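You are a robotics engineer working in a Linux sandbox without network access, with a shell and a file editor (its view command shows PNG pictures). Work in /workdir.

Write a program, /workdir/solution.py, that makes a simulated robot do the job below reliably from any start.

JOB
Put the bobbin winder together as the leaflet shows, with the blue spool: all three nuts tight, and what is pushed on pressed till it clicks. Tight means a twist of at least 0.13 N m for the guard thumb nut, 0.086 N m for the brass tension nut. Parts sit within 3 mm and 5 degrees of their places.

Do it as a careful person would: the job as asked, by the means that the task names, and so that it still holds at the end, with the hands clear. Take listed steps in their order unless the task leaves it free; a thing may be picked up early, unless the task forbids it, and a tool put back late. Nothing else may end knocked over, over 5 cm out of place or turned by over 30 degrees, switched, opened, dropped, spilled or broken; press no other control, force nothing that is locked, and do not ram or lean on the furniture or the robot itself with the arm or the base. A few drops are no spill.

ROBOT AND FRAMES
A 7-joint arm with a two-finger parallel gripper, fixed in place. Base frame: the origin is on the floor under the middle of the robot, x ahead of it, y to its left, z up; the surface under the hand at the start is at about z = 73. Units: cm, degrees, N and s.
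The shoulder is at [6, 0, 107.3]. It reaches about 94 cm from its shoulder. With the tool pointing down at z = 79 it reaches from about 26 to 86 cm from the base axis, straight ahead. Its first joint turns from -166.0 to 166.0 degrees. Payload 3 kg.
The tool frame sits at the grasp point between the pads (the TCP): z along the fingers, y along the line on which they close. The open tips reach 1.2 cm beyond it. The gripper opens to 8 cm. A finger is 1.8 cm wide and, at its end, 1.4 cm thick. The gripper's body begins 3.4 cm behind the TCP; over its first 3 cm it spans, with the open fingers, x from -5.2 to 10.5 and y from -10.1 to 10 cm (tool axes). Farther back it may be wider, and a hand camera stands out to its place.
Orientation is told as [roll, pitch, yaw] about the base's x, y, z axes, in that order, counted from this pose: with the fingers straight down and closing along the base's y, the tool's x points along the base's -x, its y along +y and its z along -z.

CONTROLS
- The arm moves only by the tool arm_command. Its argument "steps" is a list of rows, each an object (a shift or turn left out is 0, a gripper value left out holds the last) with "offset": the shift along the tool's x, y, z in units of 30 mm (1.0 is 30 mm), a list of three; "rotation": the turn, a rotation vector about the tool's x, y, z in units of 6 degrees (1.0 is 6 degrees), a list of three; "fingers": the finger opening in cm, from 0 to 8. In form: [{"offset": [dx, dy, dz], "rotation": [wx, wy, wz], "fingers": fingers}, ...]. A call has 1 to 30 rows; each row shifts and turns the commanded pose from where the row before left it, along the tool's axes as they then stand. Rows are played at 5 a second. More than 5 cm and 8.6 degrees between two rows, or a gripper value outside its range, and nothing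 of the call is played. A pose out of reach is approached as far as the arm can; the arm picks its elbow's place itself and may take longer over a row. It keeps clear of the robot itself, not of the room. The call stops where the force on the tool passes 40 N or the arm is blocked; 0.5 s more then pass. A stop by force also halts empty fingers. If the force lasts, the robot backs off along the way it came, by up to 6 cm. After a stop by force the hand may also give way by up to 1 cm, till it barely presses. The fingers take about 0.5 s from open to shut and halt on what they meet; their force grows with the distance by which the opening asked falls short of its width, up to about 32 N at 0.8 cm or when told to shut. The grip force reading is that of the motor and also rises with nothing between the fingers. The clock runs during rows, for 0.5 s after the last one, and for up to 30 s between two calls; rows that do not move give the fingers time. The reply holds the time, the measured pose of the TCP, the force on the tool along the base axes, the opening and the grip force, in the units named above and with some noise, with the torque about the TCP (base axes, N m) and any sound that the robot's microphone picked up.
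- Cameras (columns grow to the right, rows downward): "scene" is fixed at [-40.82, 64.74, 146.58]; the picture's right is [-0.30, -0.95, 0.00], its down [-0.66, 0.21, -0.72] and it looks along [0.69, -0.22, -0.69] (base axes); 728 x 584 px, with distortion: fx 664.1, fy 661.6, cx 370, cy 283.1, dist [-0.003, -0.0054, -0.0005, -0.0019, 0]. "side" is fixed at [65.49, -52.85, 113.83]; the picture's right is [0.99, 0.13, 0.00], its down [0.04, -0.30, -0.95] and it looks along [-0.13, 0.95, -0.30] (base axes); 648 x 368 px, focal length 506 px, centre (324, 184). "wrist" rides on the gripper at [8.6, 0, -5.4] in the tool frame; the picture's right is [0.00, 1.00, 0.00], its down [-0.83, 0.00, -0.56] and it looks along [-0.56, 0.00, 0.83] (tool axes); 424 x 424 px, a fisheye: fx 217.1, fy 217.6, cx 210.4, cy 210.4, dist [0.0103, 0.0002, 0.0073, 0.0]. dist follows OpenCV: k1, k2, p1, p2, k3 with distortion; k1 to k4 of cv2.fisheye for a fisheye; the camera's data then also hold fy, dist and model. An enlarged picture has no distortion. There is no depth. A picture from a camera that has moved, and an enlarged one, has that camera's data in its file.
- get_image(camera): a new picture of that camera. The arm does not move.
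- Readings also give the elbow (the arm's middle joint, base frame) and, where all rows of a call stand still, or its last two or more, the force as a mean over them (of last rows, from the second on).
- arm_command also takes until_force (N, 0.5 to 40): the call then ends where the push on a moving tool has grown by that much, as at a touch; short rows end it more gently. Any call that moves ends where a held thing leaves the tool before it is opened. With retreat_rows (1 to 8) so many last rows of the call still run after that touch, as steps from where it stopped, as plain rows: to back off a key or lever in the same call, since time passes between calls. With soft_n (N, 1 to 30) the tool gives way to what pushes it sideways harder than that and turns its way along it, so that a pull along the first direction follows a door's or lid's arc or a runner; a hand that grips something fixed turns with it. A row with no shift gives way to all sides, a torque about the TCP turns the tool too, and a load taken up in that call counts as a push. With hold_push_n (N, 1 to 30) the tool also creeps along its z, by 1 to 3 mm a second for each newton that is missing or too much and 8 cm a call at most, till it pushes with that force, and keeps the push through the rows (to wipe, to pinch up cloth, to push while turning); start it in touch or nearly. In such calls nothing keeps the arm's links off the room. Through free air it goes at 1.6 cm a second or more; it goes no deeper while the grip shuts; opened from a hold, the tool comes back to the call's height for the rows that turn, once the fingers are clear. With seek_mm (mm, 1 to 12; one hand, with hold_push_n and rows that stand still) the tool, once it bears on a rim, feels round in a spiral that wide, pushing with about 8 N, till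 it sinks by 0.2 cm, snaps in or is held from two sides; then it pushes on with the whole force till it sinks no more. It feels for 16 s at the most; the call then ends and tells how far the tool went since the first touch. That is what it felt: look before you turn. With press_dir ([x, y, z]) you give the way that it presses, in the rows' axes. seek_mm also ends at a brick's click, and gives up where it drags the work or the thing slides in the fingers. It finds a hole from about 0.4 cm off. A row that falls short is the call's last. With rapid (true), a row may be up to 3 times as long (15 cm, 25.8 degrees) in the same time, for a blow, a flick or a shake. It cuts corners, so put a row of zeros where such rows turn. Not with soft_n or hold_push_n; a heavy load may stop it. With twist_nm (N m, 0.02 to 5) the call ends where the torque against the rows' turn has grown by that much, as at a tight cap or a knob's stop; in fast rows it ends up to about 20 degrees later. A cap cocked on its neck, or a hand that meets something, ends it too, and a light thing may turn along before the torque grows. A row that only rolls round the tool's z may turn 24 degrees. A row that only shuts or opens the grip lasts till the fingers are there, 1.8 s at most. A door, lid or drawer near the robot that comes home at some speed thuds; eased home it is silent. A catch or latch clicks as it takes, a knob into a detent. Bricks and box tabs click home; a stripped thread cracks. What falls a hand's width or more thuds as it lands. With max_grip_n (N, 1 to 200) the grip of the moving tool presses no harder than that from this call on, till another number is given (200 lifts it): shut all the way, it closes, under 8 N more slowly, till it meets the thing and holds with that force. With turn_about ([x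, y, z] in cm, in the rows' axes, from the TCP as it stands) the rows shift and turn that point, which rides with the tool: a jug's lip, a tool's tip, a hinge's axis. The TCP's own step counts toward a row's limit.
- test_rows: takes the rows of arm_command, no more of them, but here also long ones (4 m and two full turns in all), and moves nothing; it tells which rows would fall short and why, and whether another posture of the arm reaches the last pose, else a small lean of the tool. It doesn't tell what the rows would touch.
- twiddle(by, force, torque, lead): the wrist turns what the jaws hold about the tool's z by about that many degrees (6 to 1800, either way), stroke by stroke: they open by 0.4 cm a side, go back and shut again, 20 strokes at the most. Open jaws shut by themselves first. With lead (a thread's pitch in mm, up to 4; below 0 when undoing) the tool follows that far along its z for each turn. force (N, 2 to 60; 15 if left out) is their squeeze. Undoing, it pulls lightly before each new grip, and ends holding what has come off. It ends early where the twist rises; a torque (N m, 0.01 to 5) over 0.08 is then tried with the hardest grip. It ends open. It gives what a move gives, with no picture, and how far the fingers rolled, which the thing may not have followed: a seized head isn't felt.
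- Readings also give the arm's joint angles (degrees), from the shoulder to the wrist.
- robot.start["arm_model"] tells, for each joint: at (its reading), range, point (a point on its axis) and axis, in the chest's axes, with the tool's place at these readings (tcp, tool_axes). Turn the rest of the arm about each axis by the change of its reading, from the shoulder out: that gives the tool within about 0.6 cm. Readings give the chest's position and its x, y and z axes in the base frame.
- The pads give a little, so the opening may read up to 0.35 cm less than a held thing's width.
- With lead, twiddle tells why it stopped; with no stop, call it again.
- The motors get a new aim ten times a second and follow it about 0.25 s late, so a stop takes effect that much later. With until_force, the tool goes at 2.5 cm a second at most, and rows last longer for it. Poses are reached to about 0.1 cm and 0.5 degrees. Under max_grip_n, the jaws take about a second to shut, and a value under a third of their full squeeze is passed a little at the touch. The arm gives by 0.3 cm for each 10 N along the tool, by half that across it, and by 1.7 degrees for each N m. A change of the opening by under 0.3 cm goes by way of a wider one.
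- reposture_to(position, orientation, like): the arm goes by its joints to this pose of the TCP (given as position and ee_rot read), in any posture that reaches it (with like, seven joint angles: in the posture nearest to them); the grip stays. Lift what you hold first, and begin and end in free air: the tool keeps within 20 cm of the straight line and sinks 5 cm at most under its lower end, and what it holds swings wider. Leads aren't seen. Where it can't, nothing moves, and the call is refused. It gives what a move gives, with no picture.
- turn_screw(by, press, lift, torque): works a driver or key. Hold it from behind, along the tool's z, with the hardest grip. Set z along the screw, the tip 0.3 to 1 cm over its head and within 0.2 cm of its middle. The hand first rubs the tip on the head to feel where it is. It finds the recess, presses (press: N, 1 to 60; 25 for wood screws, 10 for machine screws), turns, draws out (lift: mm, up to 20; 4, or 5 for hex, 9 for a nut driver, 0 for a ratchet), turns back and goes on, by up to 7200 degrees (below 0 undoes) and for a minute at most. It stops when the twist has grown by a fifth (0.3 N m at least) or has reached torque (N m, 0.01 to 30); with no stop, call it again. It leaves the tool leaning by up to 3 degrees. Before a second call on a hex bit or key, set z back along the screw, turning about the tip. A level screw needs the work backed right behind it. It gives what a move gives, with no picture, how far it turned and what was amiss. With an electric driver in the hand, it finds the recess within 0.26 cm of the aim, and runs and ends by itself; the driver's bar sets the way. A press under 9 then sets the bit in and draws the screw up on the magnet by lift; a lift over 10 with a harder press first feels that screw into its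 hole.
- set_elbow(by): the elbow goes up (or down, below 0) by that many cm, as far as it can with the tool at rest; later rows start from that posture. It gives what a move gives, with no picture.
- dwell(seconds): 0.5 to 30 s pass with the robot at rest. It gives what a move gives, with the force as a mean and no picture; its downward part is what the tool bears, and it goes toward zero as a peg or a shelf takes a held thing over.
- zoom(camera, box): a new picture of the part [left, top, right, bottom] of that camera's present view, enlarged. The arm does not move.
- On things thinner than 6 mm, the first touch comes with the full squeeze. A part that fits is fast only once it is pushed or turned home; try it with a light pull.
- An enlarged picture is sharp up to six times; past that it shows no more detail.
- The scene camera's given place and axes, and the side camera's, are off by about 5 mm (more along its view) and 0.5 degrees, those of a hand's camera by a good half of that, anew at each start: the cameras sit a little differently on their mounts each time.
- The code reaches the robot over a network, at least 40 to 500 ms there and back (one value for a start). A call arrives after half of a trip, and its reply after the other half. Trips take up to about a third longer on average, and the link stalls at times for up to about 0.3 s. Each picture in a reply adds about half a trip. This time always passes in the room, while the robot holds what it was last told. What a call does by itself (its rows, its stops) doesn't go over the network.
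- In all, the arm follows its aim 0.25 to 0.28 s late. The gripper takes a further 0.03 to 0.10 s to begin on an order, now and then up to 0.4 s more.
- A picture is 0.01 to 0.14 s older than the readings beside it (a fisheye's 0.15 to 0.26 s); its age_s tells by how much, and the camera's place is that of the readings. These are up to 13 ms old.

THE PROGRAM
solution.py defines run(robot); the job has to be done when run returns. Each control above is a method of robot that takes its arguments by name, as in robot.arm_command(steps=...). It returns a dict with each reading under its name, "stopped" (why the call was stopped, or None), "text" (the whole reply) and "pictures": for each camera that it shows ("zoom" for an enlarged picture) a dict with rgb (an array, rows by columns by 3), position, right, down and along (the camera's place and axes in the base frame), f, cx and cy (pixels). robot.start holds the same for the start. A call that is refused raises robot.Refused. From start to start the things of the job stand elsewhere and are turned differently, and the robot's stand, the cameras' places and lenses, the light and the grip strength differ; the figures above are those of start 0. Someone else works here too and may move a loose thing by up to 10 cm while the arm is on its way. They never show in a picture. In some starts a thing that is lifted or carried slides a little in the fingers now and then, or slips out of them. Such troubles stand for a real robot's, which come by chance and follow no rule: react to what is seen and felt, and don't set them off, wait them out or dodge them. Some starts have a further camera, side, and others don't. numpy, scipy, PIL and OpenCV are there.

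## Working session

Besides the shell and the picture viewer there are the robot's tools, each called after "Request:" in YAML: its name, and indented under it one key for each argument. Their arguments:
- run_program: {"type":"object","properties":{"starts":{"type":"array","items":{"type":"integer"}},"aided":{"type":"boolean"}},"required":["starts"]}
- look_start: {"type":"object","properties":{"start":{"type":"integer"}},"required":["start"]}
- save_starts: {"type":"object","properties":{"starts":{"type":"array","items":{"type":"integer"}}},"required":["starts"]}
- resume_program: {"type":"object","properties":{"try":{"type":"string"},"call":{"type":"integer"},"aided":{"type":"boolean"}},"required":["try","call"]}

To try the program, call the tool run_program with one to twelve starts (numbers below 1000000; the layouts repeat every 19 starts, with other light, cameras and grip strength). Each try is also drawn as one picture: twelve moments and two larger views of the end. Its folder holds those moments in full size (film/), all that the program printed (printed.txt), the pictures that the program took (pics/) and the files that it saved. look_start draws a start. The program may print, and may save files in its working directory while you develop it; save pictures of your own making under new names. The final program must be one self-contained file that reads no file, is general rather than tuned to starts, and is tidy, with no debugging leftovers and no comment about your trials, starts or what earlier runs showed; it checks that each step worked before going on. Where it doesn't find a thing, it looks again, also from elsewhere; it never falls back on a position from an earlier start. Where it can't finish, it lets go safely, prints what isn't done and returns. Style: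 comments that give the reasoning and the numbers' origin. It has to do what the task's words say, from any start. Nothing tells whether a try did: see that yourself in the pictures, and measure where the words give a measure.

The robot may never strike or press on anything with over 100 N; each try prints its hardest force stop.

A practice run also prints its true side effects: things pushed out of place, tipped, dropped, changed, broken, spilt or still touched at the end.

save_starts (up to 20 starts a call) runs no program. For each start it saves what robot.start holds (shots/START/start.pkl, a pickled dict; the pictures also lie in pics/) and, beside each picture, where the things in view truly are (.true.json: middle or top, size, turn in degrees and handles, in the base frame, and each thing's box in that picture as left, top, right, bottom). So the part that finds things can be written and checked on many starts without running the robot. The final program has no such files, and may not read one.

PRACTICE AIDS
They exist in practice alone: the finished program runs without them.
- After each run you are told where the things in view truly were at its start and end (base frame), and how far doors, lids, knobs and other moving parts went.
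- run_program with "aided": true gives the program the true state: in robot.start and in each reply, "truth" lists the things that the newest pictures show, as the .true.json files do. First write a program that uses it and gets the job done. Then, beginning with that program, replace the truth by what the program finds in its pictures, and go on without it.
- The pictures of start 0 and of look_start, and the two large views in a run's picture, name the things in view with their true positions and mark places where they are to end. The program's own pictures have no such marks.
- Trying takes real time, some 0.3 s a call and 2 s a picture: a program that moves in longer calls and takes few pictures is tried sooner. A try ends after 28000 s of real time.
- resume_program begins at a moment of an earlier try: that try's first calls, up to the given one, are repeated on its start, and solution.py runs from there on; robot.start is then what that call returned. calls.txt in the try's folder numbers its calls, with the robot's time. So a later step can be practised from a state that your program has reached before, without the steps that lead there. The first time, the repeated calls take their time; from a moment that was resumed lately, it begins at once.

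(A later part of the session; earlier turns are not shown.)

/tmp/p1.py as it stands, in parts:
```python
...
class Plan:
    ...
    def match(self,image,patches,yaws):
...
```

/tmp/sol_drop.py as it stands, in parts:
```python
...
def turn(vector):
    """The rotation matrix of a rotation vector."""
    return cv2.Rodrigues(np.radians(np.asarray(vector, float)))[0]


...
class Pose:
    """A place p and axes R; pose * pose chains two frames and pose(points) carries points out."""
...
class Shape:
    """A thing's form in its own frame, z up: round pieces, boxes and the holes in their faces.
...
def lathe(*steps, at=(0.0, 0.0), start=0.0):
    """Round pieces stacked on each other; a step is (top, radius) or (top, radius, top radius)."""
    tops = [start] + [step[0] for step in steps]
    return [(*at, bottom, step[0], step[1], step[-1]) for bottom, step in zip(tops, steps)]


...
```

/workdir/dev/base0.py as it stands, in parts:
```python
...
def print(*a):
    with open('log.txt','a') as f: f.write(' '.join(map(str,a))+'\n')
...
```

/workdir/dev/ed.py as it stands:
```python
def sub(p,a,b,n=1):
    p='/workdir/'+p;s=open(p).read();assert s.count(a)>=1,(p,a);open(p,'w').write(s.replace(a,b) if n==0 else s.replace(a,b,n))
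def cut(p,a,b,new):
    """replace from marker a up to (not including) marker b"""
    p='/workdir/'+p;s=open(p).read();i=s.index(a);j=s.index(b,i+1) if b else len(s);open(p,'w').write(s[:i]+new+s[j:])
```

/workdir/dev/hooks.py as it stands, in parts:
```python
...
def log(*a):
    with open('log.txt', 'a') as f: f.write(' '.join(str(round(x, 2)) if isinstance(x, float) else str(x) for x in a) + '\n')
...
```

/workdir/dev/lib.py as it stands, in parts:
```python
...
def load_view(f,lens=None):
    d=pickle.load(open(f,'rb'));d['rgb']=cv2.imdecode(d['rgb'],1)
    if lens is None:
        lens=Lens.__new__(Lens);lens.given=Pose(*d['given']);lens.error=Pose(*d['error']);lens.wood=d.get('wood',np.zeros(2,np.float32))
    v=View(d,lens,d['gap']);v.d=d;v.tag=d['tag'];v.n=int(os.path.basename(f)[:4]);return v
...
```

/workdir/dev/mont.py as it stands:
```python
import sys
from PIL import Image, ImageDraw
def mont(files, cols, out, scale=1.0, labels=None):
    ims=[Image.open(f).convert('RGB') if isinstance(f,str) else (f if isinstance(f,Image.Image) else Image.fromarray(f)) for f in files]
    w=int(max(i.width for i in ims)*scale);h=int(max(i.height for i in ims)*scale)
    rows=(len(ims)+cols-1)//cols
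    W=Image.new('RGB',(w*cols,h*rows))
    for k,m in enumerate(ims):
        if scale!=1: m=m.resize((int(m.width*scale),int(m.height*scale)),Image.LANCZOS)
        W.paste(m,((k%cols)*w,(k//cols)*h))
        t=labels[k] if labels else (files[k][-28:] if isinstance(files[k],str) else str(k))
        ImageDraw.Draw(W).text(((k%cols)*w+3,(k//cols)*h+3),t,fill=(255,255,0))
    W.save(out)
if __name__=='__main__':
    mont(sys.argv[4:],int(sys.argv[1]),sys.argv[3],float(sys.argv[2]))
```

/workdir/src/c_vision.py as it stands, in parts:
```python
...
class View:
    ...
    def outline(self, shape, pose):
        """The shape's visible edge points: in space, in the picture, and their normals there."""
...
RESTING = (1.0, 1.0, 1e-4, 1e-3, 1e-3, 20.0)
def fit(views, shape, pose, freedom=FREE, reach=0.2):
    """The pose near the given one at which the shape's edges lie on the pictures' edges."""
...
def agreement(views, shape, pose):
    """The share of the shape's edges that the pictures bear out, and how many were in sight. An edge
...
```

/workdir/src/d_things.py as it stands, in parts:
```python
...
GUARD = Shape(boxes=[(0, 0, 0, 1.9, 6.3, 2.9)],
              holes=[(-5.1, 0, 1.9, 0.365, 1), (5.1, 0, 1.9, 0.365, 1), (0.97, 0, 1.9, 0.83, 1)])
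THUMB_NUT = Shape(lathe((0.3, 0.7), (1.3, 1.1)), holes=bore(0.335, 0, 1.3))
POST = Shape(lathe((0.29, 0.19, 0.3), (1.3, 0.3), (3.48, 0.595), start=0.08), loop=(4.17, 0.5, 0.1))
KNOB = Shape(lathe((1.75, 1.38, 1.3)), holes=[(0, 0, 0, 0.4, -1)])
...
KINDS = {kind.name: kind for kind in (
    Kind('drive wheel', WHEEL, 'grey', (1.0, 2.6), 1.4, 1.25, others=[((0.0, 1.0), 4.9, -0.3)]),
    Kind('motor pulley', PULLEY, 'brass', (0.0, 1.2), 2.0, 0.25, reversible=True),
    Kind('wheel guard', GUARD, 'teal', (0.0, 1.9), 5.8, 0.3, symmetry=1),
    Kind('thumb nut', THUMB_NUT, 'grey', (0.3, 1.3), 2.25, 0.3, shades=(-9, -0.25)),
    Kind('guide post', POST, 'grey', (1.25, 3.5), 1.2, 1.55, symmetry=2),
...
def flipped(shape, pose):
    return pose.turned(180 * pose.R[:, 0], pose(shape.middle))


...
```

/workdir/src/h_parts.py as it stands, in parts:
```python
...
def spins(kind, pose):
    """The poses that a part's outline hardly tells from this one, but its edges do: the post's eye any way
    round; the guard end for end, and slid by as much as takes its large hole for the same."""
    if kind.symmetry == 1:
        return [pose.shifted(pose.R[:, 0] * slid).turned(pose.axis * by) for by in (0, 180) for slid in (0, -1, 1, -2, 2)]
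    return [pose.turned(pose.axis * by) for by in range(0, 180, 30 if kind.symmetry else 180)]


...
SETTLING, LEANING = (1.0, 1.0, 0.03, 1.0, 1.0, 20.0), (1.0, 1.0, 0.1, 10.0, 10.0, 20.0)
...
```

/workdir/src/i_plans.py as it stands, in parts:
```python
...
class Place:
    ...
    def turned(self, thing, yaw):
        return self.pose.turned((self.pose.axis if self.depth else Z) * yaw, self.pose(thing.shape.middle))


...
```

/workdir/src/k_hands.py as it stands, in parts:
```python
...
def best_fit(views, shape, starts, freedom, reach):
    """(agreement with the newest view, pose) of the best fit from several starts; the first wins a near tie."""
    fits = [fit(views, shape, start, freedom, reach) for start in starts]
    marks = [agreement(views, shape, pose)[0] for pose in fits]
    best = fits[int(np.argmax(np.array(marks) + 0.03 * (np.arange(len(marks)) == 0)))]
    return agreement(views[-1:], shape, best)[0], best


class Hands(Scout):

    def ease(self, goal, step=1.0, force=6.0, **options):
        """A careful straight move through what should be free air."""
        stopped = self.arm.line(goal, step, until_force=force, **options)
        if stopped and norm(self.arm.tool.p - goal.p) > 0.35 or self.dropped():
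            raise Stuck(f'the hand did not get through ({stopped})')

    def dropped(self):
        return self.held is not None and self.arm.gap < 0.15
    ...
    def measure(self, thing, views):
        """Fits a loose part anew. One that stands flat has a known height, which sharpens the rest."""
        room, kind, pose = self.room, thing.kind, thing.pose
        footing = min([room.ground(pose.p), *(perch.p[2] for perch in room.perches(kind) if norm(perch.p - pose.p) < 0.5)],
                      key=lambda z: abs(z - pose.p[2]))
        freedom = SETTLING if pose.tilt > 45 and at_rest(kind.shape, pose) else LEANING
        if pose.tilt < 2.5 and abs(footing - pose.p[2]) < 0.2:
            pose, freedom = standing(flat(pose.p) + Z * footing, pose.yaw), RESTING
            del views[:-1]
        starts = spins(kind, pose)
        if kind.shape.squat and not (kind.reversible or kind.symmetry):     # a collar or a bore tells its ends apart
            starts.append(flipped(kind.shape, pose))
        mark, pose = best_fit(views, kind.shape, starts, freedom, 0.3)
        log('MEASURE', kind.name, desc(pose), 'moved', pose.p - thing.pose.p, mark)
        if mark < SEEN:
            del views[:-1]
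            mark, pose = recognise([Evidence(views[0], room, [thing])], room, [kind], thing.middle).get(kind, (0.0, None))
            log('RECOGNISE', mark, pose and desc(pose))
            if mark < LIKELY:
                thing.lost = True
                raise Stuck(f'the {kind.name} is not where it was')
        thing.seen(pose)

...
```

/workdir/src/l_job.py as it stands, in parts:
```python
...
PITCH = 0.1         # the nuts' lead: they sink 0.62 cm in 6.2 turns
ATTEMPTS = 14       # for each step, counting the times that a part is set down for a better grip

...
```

View /tmp/a.png

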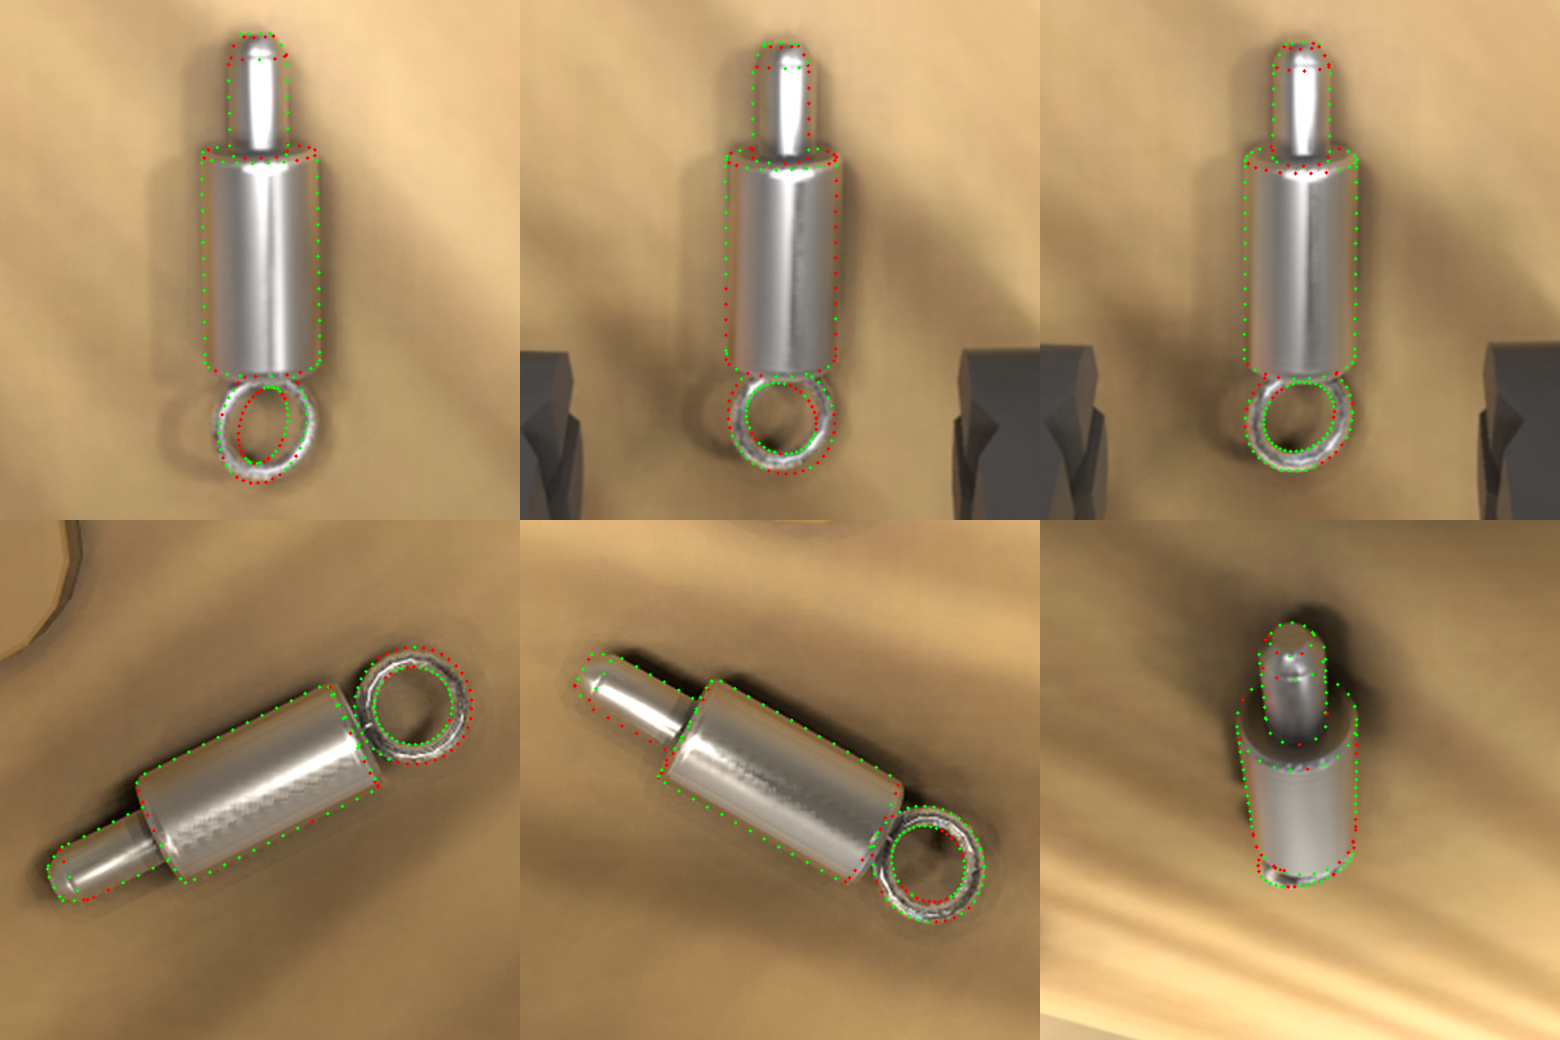

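```bash
cd /workdir && cat > dev/postfit.py <<'E'
exec(open('/workdir/dev/lib.py').read())
import re,time
rng=np.random.default_rng(0)
items=[]
for f in sorted(glob.glob('/workdir/runs/0*_start*/log.txt')):
    run=f.split('/')[-2]
    if int(run[:3]) not in(19,23,24): continue
    L=open(f).read().split('\n')
    for a,b in zip(L,L[1:]):
        m=re.match(r'MEASURE (guide post) \[(.*?)\] tilt (\S+) yaw (\S+) moved .*\] (\S+)',b);n=re.match(r'\s+#(\d+) look pick',a)
        if not(m and n) or float(m[5])<0.5: continue
        tilt=float(m[3]);p=np.array(m[2].split(),float)
        try: v=load_view(f'/workdir/runs/{run}/v/{int(n[1]):04d}.pkl')
        except FileNotFoundError: continue
        if tilt<5: R=np.eye(3)
        elif 85<tilt<95: d=v.d['point']-p;R=turn(Z*np.degrees(np.arctan2(d[1],d[0])))@turn(Y*90)
        else: continue
        items.append((v,Pose(p,R),tilt<5,run,int(n[1]),float(m[5])))
items=[items[i] for i in rng.permutation(len(items))[:70]]
out=[]
for v,q,up,run,n,m0 in items:
    starts=[q.turned(q.axis*s).turned(Z*(0 if up else a),q(POST.middle)) for s in range(0,180,30) for a in ((0,) if up else (-3,0,3))]
    m,p=best_fit([v],POST,starts,RESTING if up else SETTLING,0.3);out.append((v,p,up,m))
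    if m>m0+.08: print(run,n,m0,round(m,2))
def make(P): return Shape(lathe((P['tip'],P['rt'],P['rs']),(P['sh'],P['rs']),(P['top'],P['rb']),start=P['z0']),loop=(P['lz'],P['lr'],P['lt']))
P=dict(tip=.29,rt=.19,rs=.3,sh=1.3,top=3.48,rb=.595,z0=.08,lz=4.17,lr=.5,lt=.1)
def score(P):
    S=make(P);return np.mean([agreement([v],S,fit([v],S,p,RESTING if up else SETTLING,0.04))[0] for v,p,up,m in out])
best=score(P);print(len(out),best)
for it in range(2):
  for k in ('lt','lr','lz','top','rb','rs','z0','tip','rt'):
    for d in (-1,1):
        while True:
            Q=dict(P);Q[k]=round(P[k]+d*(0.01 if k in('lt','lr','rb','rs') else 0.02),3);s=score(Q)
            if s>best+.001: P,best=Q,s;print(k,P[k],round(best,3),flush=True)
            else: break
print(P)
E
timeout 570 python3 dev/postfit.py
```

```text
023_start13 709 0.54 0.68
024_start106 394 0.52 0.75
019_start5 507 0.51 0.6
024_start102 376 0.57 0.69
019_start7 418 0.65 0.77
024_start106 428 0.59 0.71
70 0.6676598411058758
lt 0.09 0.675
lr 0.49 0.682
top 3.5 0.686
tip 0.27 0.688
tip 0.25 0.689
{'tip': 0.25, 'rt': 0.19, 'rs': 0.3, 'sh': 1.3, 'top': 3.5, 'rb': 0.595, 'z0': 0.08, 'lz': 4.17, 'lr': 0.49, 'lt': 0.09}
```

```bash
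cd /workdir && cat > /tmp/e.py <<'E'
exec(open('/workdir/dev/ed.py').read())
sub('src/d_things.py','POST = Shape(lathe((0.29, 0.19, 0.3), (1.3, 0.3), (3.48, 0.595), start=0.08), loop=(4.17, 0.5, 0.1))','POST = Shape(lathe((0.25, 0.19, 0.3), (1.3, 0.3), (3.5, 0.595), start=0.08), loop=(4.17, 0.49, 0.09))')
sub('src/k_hands.py','''        starts = spins(kind, pose)
        if kind.shape.squat and not (kind.reversible or kind.symmetry):     # a collar or a bore tells its ends apart
            starts.append(flipped(kind.shape, pose))
        mark, pose = best_fit(views, kind.shape, starts, freedom, 0.3)
''','''        mark, pose = best_fit(views, kind.shape, rivals(kind, pose), freedom, 0.3)
''')
sub('src/k_hands.py','''class Hands(Scout):
''','''def rivals(kind, pose):
    """What a close look has to choose from. A collar, bore or eye tells a part's ends apart only then, and the
    streaks on polished steel can catch the fit of a lying part a few degrees beside its outline."""
    ends = [pose] if kind.reversible or kind.symmetry == 1 else [pose, flipped(kind.shape, pose)]
    yaws = (0, -3, 3) if 45 < pose.tilt < 135 else (0,)
    return [way.turned(Z * yaw, pose(kind.shape.middle)) for end in ends for way in spins(kind, end) for yaw in yaws]


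class Hands(Scout):
''')
E
python3 /tmp/e.py
cat > dev/postflip.py <<'E'
exec(open('/workdir/dev/lib.py').read())
import re,time
res=[]
for f in sorted(glob.glob('/workdir/runs/0*_start*/log.txt')):
    run=f.split('/')[-2]
    if int(run[:3]) not in(19,20,23,24): continue
    L=open(f).read().split('\n')
    for a,b in zip(L,L[1:]):
        m=re.match(r'MEASURE (guide post|spool pin) \[(.*?)\] tilt (\S+) yaw (\S+) moved .*\] (\S+)',b);n=re.match(r'\s+#(\d+) look pick',a)
        if not(m and n): continue
        tilt=float(m[3]);p=np.array(m[2].split(),float);k=KINDS[m[1]]
        try: v=load_view(f'/workdir/runs/{run}/v/{int(n[1]):04d}.pkl')
        except FileNotFoundError: continue
        if tilt<5: R=np.eye(3)
        elif 75<tilt<105: d=v.d['point']-p;R=turn(Z*np.degrees(np.arctan2(d[1],d[0])))@turn(Y*tilt)
        else: continue
        st=rivals(k,Pose(p,R));h=len(st)//2;t=time.time()
        ms=[best_fit([v],k.shape,s,RESTING if tilt<5 else SETTLING,0.3)[0] for s in (st[:h],st[h:])]
        res.append((round(ms[1]-ms[0],2),round(ms[0],2),round(ms[1],2),float(m[5]),m[1],tilt,run,int(n[1]),round(time.time()-t,1)))
res.sort(reverse=True);print(len(res));print(*res[:22],sep='\n');print(res[len(res)//2]);print('low',sorted(r[1] for r in res)[:20])
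E
timeout 570 python3 dev/postflip.py
```

```text
271
(0.2, 0.49, 0.69, 0.54, 'guide post', 89.6, '024_start107', 358, 0.3)
(0.19, 0.5, 0.69, 0.4, 'guide post', 89.3, '024_start107', 361, 0.3)
(0.18, 0.48, 0.66, 0.41, 'guide post', 90.5, '023_start35', 2548, 0.3)
(0.12, 0.5, 0.61, 0.45, 'guide post', 89.8, '020_start1', 543, 0.3)
(0.1, 0.1, 0.21, 0.09, 'guide post', 89.0, '023_start23', 402, 0.3)
(0.1, 0.08, 0.18, 0.06, 'guide post', 0.0, '023_start35', 2329, 0.1)
(0.07, 0.55, 0.62, 0.49, 'guide post', 90.1, '023_start35', 2286, 0.3)
(0.07, 0.5, 0.57, 0.42, 'guide post', 90.8, '024_start107', 353, 0.3)
(0.06, 0.55, 0.61, 0.56, 'guide post', 90.0, '019_start12', 341, 0.4)
(0.06, 0.51, 0.57, 0.46, 'guide post', 89.2, '023_start37', 372, 0.3)
(0.06, 0.45, 0.51, 0.46, 'guide post', 91.6, '023_start35', 2588, 0.3)
(0.04, 0.6, 0.63, 0.54, 'guide post', 89.3, '019_start8', 328, 0.3)
(0.04, 0.57, 0.61, 0.51, 'guide post', 90.0, '024_start101', 325, 0.3)
(0.04, 0.38, 0.42, 0.38, 'guide post', 91.1, '023_start35', 2560, 0.3)
(0.04, 0.16, 0.2, 0.19, 'spool pin', 1.3, '023_start34', 1206, 0.0)
(0.03, 0.63, 0.66, 0.41, 'guide post', 90.2, '023_start13', 625, 0.3)
(0.03, 0.51, 0.54, 0.52, 'guide post', 89.2, '019_start5', 480, 0.4)
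(0.02, 0.57, 0.59, 0.54, 'guide post', 89.6, '024_start105', 335, 0.3)
(0.02, 0.47, 0.48, 0.48, 'guide post', 91.1, '024_start107', 350, 0.3)
(0.01, 0.71, 0.71, 0.62, 'guide post', 89.8, '023_start37', 375, 0.3)
(0.01, 0.64, 0.65, 0.61, 'guide post', 89.8, '023_start11', 558, 0.3)
(0.01, 0.61, 0.62, 0.59, 'guide post', 90.0, '023_start13', 622, 0.3)
(-0.12, 0.52, 0.4, 0.44, 'spool pin', 96.8, '023_start6', 964, 0.1)
low [0.08, 0.1, 0.16, 0.2, 0.32, 0.33, 0.36, 0.38, 0.38, 0.4, 0.4, 0.4, 0.42, 0.42, 0.43, 0.45, 0.45, 0.45, 0.47, 0.48]
```

```bash
cd /workdir && cat > /tmp/e.py <<'E'
exec(open('/workdir/dev/ed.py').read())
sub('src/k_hands.py','''        mark, pose = best_fit(views, kind.shape, rivals(kind, pose), freedom, 0.3)
''','''        mark, pose = best_fit(views, kind.shape, rivals(kind, pose), freedom, 0.3)
        if not kind.reversible and kind.shape is not GUARD:     # only now does a collar, bore or eye tell the ends apart
            other_way = best_fit(views, kind.shape, rivals(kind, flipped(kind.shape, pose)), freedom, 0.3)
            if other_way[0] > mark + 0.1:       # the right end up gains about 0.2
                mark, pose = other_way
''')
cut('src/k_hands.py','def rivals(kind, pose):','class Hands(Scout):','''def rivals(kind, pose):
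    """The starts for a close fit. The streaks on polished steel can catch that of a lying part a few
    degrees beside its outline."""
    yaws = (0, -3, 3) if 45 < pose.tilt < 135 else (0,)
    return [way.turned(Z * yaw, pose(kind.shape.middle)) for way in spins(kind, pose) for yaw in yaws]


''')
sub('src/l_job.py','ATTEMPTS = 14 ','ATTEMPTS = 20 ')
E
python3 /tmp/e.py; sed -n 14,28p src/k_hands.py; awk '/^STEP 5/{p=1} /^STEP 6/{p=0} p' runs/024_start105/log.txt | sed -n 75,100p | cut -c1-330; cat src/i_plans.py
```

```text
def rivals(kind, pose):
    """The starts for a close fit. The streaks on polished steel can catch that of a lying part a few
    degrees beside its outline."""
    yaws = (0, -3, 3) if 45 < pose.tilt < 135 else (0,)
    return [way.turned(Z * yaw, pose(kind.shape.middle)) for way in spins(kind, pose) for yaw in yaws]


class Hands(Scout):

    def ease(self, goal, step=1.0, force=6.0, **options):
        """A careful straight move through what should be free air."""
        stopped = self.arm.line(goal, step, until_force=force, **options)
        if stopped and norm(self.arm.tool.p - goal.p) > 0.35 or self.dropped():
   #380 t=717 mv {'steps': 8, 'hold_push_n': 13.0, 'press_dir': [0.0244, -0.0, 0.9997], 'soft_n': 2.0}  [40.77, 38.38, 79.75] [0.0, -1.4, 96.7] F [-2.5, -0.4, 11.3] gap 1.1 33.8 ['mean force: [-2.16, -0.78, 12.33]']
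PUSH 13.0 -0.07
   #381 t=719 mv {'steps': 8, 'hold_push_n': 16.0, 'press_dir': [0.0244, -0.0, 0.9997], 'soft_n': 2.0}  [40.77, 38.38, 79.75] [-0.1, -1.4, 96.7] F [-0.5, -0.5, 17.2] gap 1.1 33.6 ['mean force: [-0.36, -1.08, 15.47]']
PUSH 16.0 -0.07
   #382 t=721 mv {'steps': 8, 'hold_push_n': 20.0, 'press_dir': [0.0244, 0.0017, 0.9997], 'soft_n': 2.0}  [40.77, 38.38, 79.75] [-0.1, -1.4, 96.7] F [-0.8, -1.7, 20.0] gap 1.1 34.3 ['mean force: [-1.12, -1.23, 19.36]']
PUSH 20.0 -0.07
   #383 t=722 mv {'steps': 1}  [40.75, 38.38, 79.75] [-0.3, -1.5, 96.7] F [-0.6, 1.5, 10.5] gap 1.1 34.0 
   #384 t=724 mv {'steps': 2} f=2.10 [40.74, 38.38, 79.75] [-0.1, -1.4, 96.7] F [1.6, -0.6, 0.1] gap 2.12 0.1 ['mean force: [0.17, 0.22, -0.17]']
   #385 t=728 mv {'steps': 8, 'until_force': 6.0}  [40.68, 38.22, 83.66] [-0.1, -1.4, 96.7] F [-0.4, -0.2, 0.3] gap 2.12 0.0 ['mean force: [-0.15, 0.02, -0.03]']
   #386 look seat [40.78 38.23 79.69] 3.62
SEAT guide post [ 0.  0. -0.] 0.57 0.66
STUCK the guide post did not click
   #387 t=729 mv {'steps': 3}  [40.68, 38.22, 83.67] [-0.1, -1.4, 96.7] F [0.6, -0.2, -0.4] gap 2.12 0.1 ['mean force: [0.06, -0.13, -0.06]']
   #388 test True [40.78 38.23 80.01]
   #389 test True [40.77 38.19 80.01]
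MOVE guide post [40.78 38.23 77.26] tilt 0.0 yaw 41.6 r 51.68 (1.25, 3.5) (False, np.int64(180), 0, 0, 0, 0) None
   #390 t=733 mv {'steps': 13} f=2.80 [40.92, 38.13, 89.93] [0.4, 0.1, 90.2] F [-0.5, 0.0, 0.5] gap 2.8 0.1 ['mean force: [-0.21, 0.02, 0.25]']
   #391 look pick [40.78 38.23 79.68] 3.42
MEASURE guide post [40.77 38.21 77.21] tilt 0.0 yaw 40.9 moved [-0.01 -0.02 -0.05] 0.64
   #392 t=735 mv {'steps': 1} f=2.80 [40.84, 38.2, 90.1] [-0.2, -0.2, 89.8] F [0.2, -0.4, 0.1] gap 2.8 0.1 
   #393 t=738 mv {'steps': 8, 'until_force': 6.0}  [40.66, 38.25, 84.6] [0.1, -0.1, 89.9] F [-0.1, -0.3, -0.7] gap 2.8 0.0 ['mean force: [-0.26, -0.12, 0.11]']
   #394 look pick [40.77 38.21 79.64] 3.42
MEASURE guide post [40.77 38.24 77.21] tilt 0.0 yaw 40.9 moved [-0.01  0.03 -0.  ] 0.66
   #395 t=740 mv {'steps': 1} f=2.80 [40.76, 38.3, 84.58] [0.1, 0.0, 89.9] F [-0.8, -0.4, 0.1] gap 2.8 0.0 
   #396 t=742 mv {'steps': 4, 'until_force': 6.0}  [40.71, 38.27, 81.44] [0.0, -0.1, 89.8] F [-0.4, 0.3, 0.1] gap 2.8 0.1 
   #397 t=744 mv {'steps': 4, 'until_force': 6.0}  [40.66, 38.29, 79.93] [0.0, -0.1, 90.4] F [-0.3, 0.8, 0.4] gap 2.8 0.0 
# ----------------------------------------------------------------------------------------------
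# Choosing how to take a part and where to put it. Lower costs are better.
# ----------------------------------------------------------------------------------------------

# `way` is the part's kind, or one of its other ways. `yaw` is about the way the fingers close. `lean` counts from the part's
# axis, but from the vertical in a `rough` grip, which only serves to carry. Where room or reach is lacking,
# the guard is taken off its middle (`shift`), and any part with the pads' edge (`short`) or askew.
Grip = collections.namedtuple('Grip', 'way rough yaw lean shift short skew')
LEANS = (0, 7, 15, 25, 35, 45, 53, 62)
STEEPEST = 56                       # tilted farther than this, the hand meets the table
HAND_ROOM = 0.3                     # the least that the hand keeps from anything
RELEASE = 0.8                       # how much wider than a part the fingers open to let it go


def bare_grip(thing, grip):
    """The tool's pose for a grip, without regard to what is in the way, and the part's width between the pads."""
    kind, pose, wish = grip.way, thing.pose, heading(grip.yaw)
    if kind.symmetry == 1:
        line = pose.R[:, 1]
    elif 12 < pose.tilt < 168:      # the hand is 20 cm wide, so only a level line leaves it room
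        line = unit(cross(Z, pose.axis))
    else:
        line = unit(wish - (wish @ pose.axis) * pose.axis)
    line = turn(Z * grip.skew) @ line * np.sign(line @ wish)
    up = Z if grip.rough else pose.axis
    down = unit((up @ line) * line - up)
    R = np.column_stack([cross(line, down), line, down]) @ turn(-Y * grip.lean)
    pivot, width, skew = pose((grip.shift, 0, kind.pivot)), kind.width, np.radians(abs(grip.skew))
    if kind.symmetry == 1:
        width = (width + 1.4 * np.sin(skew)) / np.cos(skew)
    elif skew:
        across = (pose(thing.shape.corners) - pivot) @ line
        pivot, width = pivot + line * (across.max() + across.min()) / 2, np.ptp(across)
    return Pose(pivot - (kind.tips + TIP - kind.pivot) * R[:, 2] - grip.short * unit(flat(R[:, 2])), R), width


def pad_cover(thing, grip, tool):
    """The length of the part that the pads cover; their edge may miss a round part's middle by a little."""
    low, high = grip.way.band
    line = tool.local(thing.pose([(grip.shift, 0, z) for z in np.linspace(low, high, 40)]))
    beyond = min(0.1 * grip.way.width, 0.3) * (grip.short > 0)
    covered = (np.abs(line[:, 0]) < 0.85 + beyond) & (line[:, 2] > TIP - PAD) & (line[:, 2] < TIP + beyond)
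    return (high - low) * covered.mean()


def take(room, thing, grip, hand_room=HAND_ROOM):
    """(cost, tool's pose, opening) of a grip raised till the fingertips are free, or None if it has no room."""
    options, (lowest, width) = [], bare_grip(thing, grip)
    for opening, cost in ((min(width + 1.6, 8.0), 0.0), (min(width + 0.9, 8.0), 0.5)):
        tool, fingers = lowest, np.vstack([finger_skin(round(gap, 1)) for gap in (opening, min(width + 0.5, 8.0))])
        for _ in range(6):
            lacking = 0.15 - room.clearance(tool(fingers), enough=0.15)
            if lacking < 0.03:
                break
            tool, cost = tool.shifted(Z * lacking), cost + lacking
        if lacking >= 0.03 or pad_cover(thing, grip, tool) < min(0.35, np.ptp(grip.way.band) / 2):
            continue
        hand = room.clearance(tool(HAND), enough=1.5)
        if hand >= hand_room and within_reach(tool, -0.2):
            beside = room.clearance(tool(fingers) + 0.6 * Z, [thing], 0.7)
            options.append((cost + (1.5 - hand) + 4 * (0.7 - beside), tool, opening))
    return min(options, key=lambda option: option[0], default=None)


def posture_cost(tool):
    """Grows with the tool's tilt, towards the ends of joint 7's range and at the end of the arm's reach."""
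    stretch, twist = posture(tool)
    twist = abs(twist - np.mean(TWIST_RANGE)) / (np.ptp(TWIST_RANGE) / 2)
    return angle_between(tool.axis, -Z) / 15 + twist ** 2 + 20 * max(0.0, twist - 1) + max(0.0, stretch - 70.8)


def cheapest_first(candidates, weigh):
    """Takes (cost so far, item) pairs and yields what `weigh` makes of the items, as (further cost, ...),
    cheapest first. An item is only weighed when it might be the next."""
    waiting = []
    for cost, item in [*sorted(candidates, key=lambda candidate: candidate[0]), (np.inf, None)]:
        waiting.sort(key=lambda entry: entry[0])
        while waiting and waiting[0][0] <= cost:
            yield waiting.pop(0)[1]
        weighed = item is not None and weigh(item)
        if weighed:
            waiting.append((cost + weighed[0], (item, *weighed[1:])))


def grips(room, thing, most_lean, rough, makeshift):
    """Yields (grip, tool's pose, opening) for the grips that have room, `makeshift` ones included or not."""
    pose, shifts, skews = thing.pose, [0], [0]
    if thing.kind.symmetry == 1:
        yaws, shifts, skews = pose.yaw + np.array([-90, 90]), (0, -2.5, 2.5, -5, 5), (0, -15, 15, -28, 28)
    elif 12 < pose.tilt < 168:
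        yaws, skews = bearing(pose.axis) + np.array([-90, 90]), (0, -20, 20, -40, 40, -60, 60, 90)
        if thing.shape is SPOOL_PIN:    # as it swings square between the pads, it would lever the winder aside
            skews = [0]
    else:
        yaws = np.arange(0, 360, 15)
    leans = {side * lean for lean in LEANS for side in (-1, 1) if lean <= most_lean}
    choices = itertools.product(thing.kind.ways if rough else [thing.kind], [rough], yaws, leans, shifts,
                                *(((0, 0.5), skews) if makeshift else ([0], [0])))
    tools = {grip: bare_grip(thing, grip)[0] for grip in itertools.starmap(Grip, choices)}
    return cheapest_first([(posture_cost(tool) + abs(grip.lean) / 30 * (not rough) + abs(grip.shift) / 3 + 4 * grip.short
                            + abs(grip.skew) / 8, grip) for grip, tool in tools.items()
                           if angle_between(tool.axis, -Z) < STEEPEST and within_reach(tool, -0.3)],
                          lambda grip: take(room, thing, grip))


def gripped(thing, grip, tool):
    """The part's pose in the tool's frame once the pads have centred and squared it. A round part is
    as good one way round as another, so its y is taken to run from pad to pad."""
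    hold = tool.inverse() * thing.pose
    if grip.skew or grip.short:
        return hold
    pivot = hold((grip.shift, 0, grip.way.pivot))
    hold = hold.turned(turn_vector(swing(hold.axis, hold.axis * (1, 0, 1))), pivot)
    if thing.kind.symmetry == 1:
        hold = hold.turned(turn_vector(swing(hold.R[:, 1], Y * np.sign(hold.R[1, 1]))), pivot)
    elif not thing.kind.symmetry:
        hold = Pose(hold.p, np.column_stack([cross(Y, hold.axis), Y, hold.axis]))
    return hold.shifted(-Y * pivot[1])


class Place:
    """Where a part is to be put. Its pose may be turned about the vertical by any of `yaws`, a dict of their
    costs. `depth` is how far it slides onto a pin or into a hole on the way down, or 0 on open ground, and
    `guide` is the shape and pose of what has that pin or hole. A place on the winder is told with the
    pose of its `body`."""

    def __init__(self, pose, yaws, depth=0.0, guide=None, body=None):
        self.pose, self.yaws, self.depth, self.guide, self.body = pose, yaws, depth, guide, body

    def move(self, motion):
        self.pose, self.guide = motion * self.pose, (self.guide[0], motion * self.guide[1])

    def follow(self, body):
        self.move(body * self.body.inverse())
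        self.body = body

    def turned(self, thing, yaw):
        return self.pose.turned((self.pose.axis if self.depth else Z) * yaw, self.pose(thing.shape.middle))


ANY_YAW = dict.fromkeys(range(0, 360, 15), 0.0)
CAMERA = np.array([8.6, 0.0, -5.4])


def placings(room, thing, hold, place):
    """Yields (yaw, tool's pose) for the turns of a place at which the part and the hand have room."""
    def weigh(yaw):
        tool, pose = tools[yaw], place.turned(thing, yaw)
        hand = room.clearance(tool(HAND), [thing], 1.5)
        # On open ground it does no harm if the fingertips touch a little before the part.
        fingers = tool(finger_skin(round(thing.width + RELEASE, 1))) + Z * (0.0 if place.depth else 0.3)
        if hand < HAND_ROOM or room.clearance(fingers, [thing], 0.1) < 0.0:
            return None
        cost = (1.5 - hand) + 4 * (0.6 - room.clearance(fingers + 0.6 * Z, [thing], 0.6))
        if not place.depth:
            return (cost, tool) if room.vacant(pose(thing.shape.points), thing) else None
        eye, mouth = tool(CAMERA) + Z * (place.depth + 2.0), pose((0, 0, place.depth + 0.1))[None]
        return cost + 1.5 * any(shape.hides(at.local(mouth), at.local(eye), 0.3).any() for shape, at in room.solids([thing])
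                                if shape.distance(at.local(mouth)) > 0.5), tool

    tools = {yaw: place.turned(thing, yaw) * hold.inverse() for yaw in place.yaws}
    return cheapest_first([(place.yaws[yaw] + posture_cost(tool), yaw) for yaw, tool in tools.items()
                           if (place.depth or angle_between(tool.axis, -Z) < STEEPEST) and within_reach(tool)
                           and within_reach(tool.shifted(Z * (place.depth + 4)))], weigh)


def seat(room, step):
    """A step's place. One on another part goes by where that part was seen to be."""
    pose, guide = step.seat, (BODY_TOP, room.body)
    if step.on:
        base = room.base(step)
        pose, guide = base.pose * Pose(Z * (step.seat.p[2] + step.short - base.pose.p[2])), (base.shape, room.body * base.pose)
    yaws = dict.fromkeys(range(0, 360, 360 // step.kind.symmetry), 0.0) if step.kind.symmetry else ANY_YAW
    return Place(room.body * pose, yaws, step.depth, guide, room.body)


def open_spots(room, thing, count=10):
    """Level spots well within reach with room all round, the nearest first and none close to another."""
    spots = room.table([(x, y, 0) for x in np.arange(-54, 55, 2) for y in np.arange(-20, 21, 2)])
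    around = np.vstack([circle(0, 0, 0, r, 0.8)[0] for r in np.linspace(0.5, min(thing.shape.size + 1.5, 4.0), 4)])
    chosen = []
    for spot in sorted(spots, key=lambda spot: norm(flat(spot - thing.middle)) + abs(radius(spot) - 60)):
        spot = flat(spot) + Z * room.ground(spot)
        if 45 < radius(spot) < 72 and all(norm(spot - other) > 4.5 for other in chosen) and room.vacant(spot + around, thing):
            chosen.append(spot)
            if len(chosen) == count:
                break
    return chosen


def upright_rests(room, thing, step):
    """Places where a part can stand while the hand takes a better grip."""
    if thing.shape in SPIGOTS:
        holes = [perch for perch in room.perches(thing.kind)
                 if all(norm(other.pose.p - perch.p) > 2.0 for other in room.loose if other is not thing and not other.lost)]
        places = [Place(room.body * step.seat, ANY_YAW, step.depth, (BODY_TOP, room.body), room.body)]
        places += [Place(hole, ANY_YAW, step.depth, (SOCKET, hole.shifted(-Z * SOCKET_FLOOR))) for hole in holes]
        return [place for place in places if radius(place.pose.p) < 77]
    # Set down at the twist that it will have on the body, a guard can be taken with any grip that serves there.
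    twist = room.body.yaw - azimuth(room.body.p)
    yaws = {yaw: abs(wrap(yaw)) / 40 for yaw in ANY_YAW} if thing.kind.symmetry else ANY_YAW
    return [Place(standing(spot, azimuth(spot) + twist), yaws) for spot in open_spots(room, thing)]


def lying(shape, R, spot):
    """The pose at which a shape that is turned by R touches the ground over a spot."""
    pose = Pose((0, 0, 0), R)
    return pose.shifted(spot - flat(pose(shape.middle)) - Z * shape.lowest(pose))


def righting_tilts(thing):
    """Tilts from which a fallen part topples nearer to upright than it is, with 12 degrees to spare; the best first."""
    if thing.kind.symmetry or thing.shape in SPIGOTS:
        return []
    rests, tilts = toppling(thing.shape), []
    for rest in resting_tilts(thing.shape):
        if rest < thing.pose.tilt - 30:
            limit = np.flatnonzero(rests == rest)[-1] - 12
            tilts += [(rest + limit) / 2, limit]
    return tilts


def tilted_rests(room, thing, tilt):
    """Places for a part at a tilt about the line between the pads."""
    return [Place(lying(thing.shape, turn(Y * side * tilt), spot), ANY_YAW)
            for spot in open_spots(room, thing, 4) for side in (-1, 1)]


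def nearer_rests(room, thing):
    """Places for a part just as it lies. With its top towards the robot, the hand can best lean over it."""
    return [Place(lying(thing.shape, turn(Z * (azimuth(spot) + 180 - bearing(thing.pose.axis))) @ thing.pose.R, spot),
                  {yaw: abs(wrap(yaw)) / 20 * (45 < thing.pose.tilt < 168) for yaw in ANY_YAW})
            for spot in open_spots(room, thing)]


# The part's pose (one that is alike at both ends may be seen the other way up), how it is taken, where it
# goes (None for its seat) and the tool's pose there.
Move = collections.namedtuple('Move', 'pose grip tool place there')


@contextlib.contextmanager
def supposing(thing, pose):
    """Plans as if a thing were elsewhere."""
    known, thing.pose = thing.pose, pose
    try:
        yield
    finally:
        thing.pose = known


def best_move(room, thing, step, regripped, approve, carry=True):
    """The best approved way to get a part nearer to its seat, or None: straight there; else to stand somewhere
    for a better grip; else to be turned over; else to be carried to where one of these will work."""
    poses = [thing.pose]
    if thing.either_way:
        poses.append(flipped(thing.shape, thing.pose))
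        poses = sorted((pose for pose in poses if pose.tilt < 110), key=lambda pose: pose.axis @ heading(azimuth(pose.p)))

    @functools.cache
    def leads_on(place, yaw):
        pose = place.turned(thing, yaw)
        same = norm(pose(thing.shape.middle) - thing.middle) < 3.0 and angle_between(pose.axis, thing.pose.axis) < 20
        if same or leads_on.cache_info().currsize > 12:     # each of these looks ahead takes seconds
            return False
        with supposing(thing, pose):
            return best_move(room, thing, step, True, lambda move: True, False) is not None

    def first(find_places, most_lean, rough=False, carrying=False):
        for pose in poses:
            with supposing(thing, pose):
                places, hopeless = None, set()
                for grip, tool, _ in grips(room, thing, most_lean, rough, carrying):
                    places = find_places() if places is None else places
                    hold = tool.inverse() * pose if carrying else gripped(thing, grip, tool)
                    thing.width = bare_grip(thing, grip)[1]
                    for place in places:
                        # What a lean allows at a place doesn't depend on the side from which a round part was taken.
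                        alike = place, grip.way, round(bearing(hold.axis[[0, 2]]) / 4)
                        if alike in hopeless and not carrying and not thing.kind.symmetry:
                            continue
                        yaw, there = next((found for found in itertools.islice(placings(room, thing, hold, place), 4)
                                           if not carrying or leads_on(place, found[0])), (None, None))
                        if there is None:
                            hopeless.add(alike)
                            continue
                        if carrying:    # the place is told by the hold as the pads leave it, and only one yaw leads on
                            place = Place(there * gripped(thing, grip, tool), {0: 0.0, -15: 5.0, 15: 5.0})
                        move = Move(pose, grip, tool, place, there)
                        if approve(move):
                            return move
        return None

    # The tilt of a small, squat part in the fingers is hard to see, so it should be known from the start.
    if poses[0].tilt < (4 if thing.shape.squat and not thing.kind.symmetry else 12):
        move = first(lambda: [seat(room, step)], 45 if regripped else 15)
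        if move:
            return move._replace(place=None)
    move = first(lambda: upright_rests(room, thing, step), 62)
    with supposing(thing, poses[0]):
        tilts = righting_tilts(thing)
    for tilt in tilts:
        move = move or first(lambda: tilted_rests(room, thing, tilt), 53, rough=True)
    return move or (first(lambda: nearer_rests(room, thing), 53, rough=True, carrying=True) if carry else None)


def nudges(room, thing):
    """Yields the tool's poses at the start and the end of pushes with shut fingers that slide a part to
    where it can be taken."""
    shape, fingers = thing.shape, finger_skin(0.0)
    points, floor = thing.pose(shape.corners) + 0.25 * Z, shape.lowest(thing.pose)
    touching = min(room.clearance(points, [thing]), 0.0) - 0.05

    def behind(way, yaw, lean, aside):
        tool = hand_pose(thing.middle + aside * cross(Z, way), yaw, lean)
        tool = tool.shifted(Z * (floor + 0.15 - tool(fingers)[:, 2].min()) - flat(TIP * tool.axis))
        while shape.distance(thing.pose.local(tool(fingers))).min() < 0.4:
            tool = tool.shifted(-0.2 * way)
        return tool

    def weigh(shift):
        way, shares = unit(shift), np.linspace(0, 1, int(norm(shift)) + 2)
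        if any(room.clearance(points + s * shift, [thing], 0.1) < touching for s in shares):
            return None
        tools = [behind(way, bearing(way) + yaw, lean, aside)
                 for yaw in range(0, 360, 90) for lean in (0, -25, 25, -35, 45) for aside in (0, -0.6, 0.6)]
        for tool in sorted(tools, key=posture_cost):
            path = [tool.shifted(s * shift) for s in shares]
            if all(within_reach(pose, -0.2) and room.clearance(pose(fingers), [thing], 0.1) >= 0.1
                   and room.clearance(pose(HAND), [thing], HAND_ROOM) >= HAND_ROOM for pose in path):
                end = thing.middle + shift
                with supposing(thing, thing.pose.shifted(shift + Z * (room.ground(end) - room.ground(thing.middle)))):
                    return next(grips(room, thing, 53, True, False), None) and (posture_cost(tool), path[0], path[-1])
        return None

    shifts = [length * heading(room.body.yaw + a) for length in (4, 7, 11) for a in range(0, 360, 15)]
    costs = [(norm(shift) / 4 + max(0.0, radius(end) - 65) / 3 + 3 * (room.ground(end) < floor - 1.0), shift)
             for shift in shifts for end in [thing.middle + shift] if room.on_table(end, 6.0)]
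    return (found[1:] for found in cheapest_first(costs, weigh))
```

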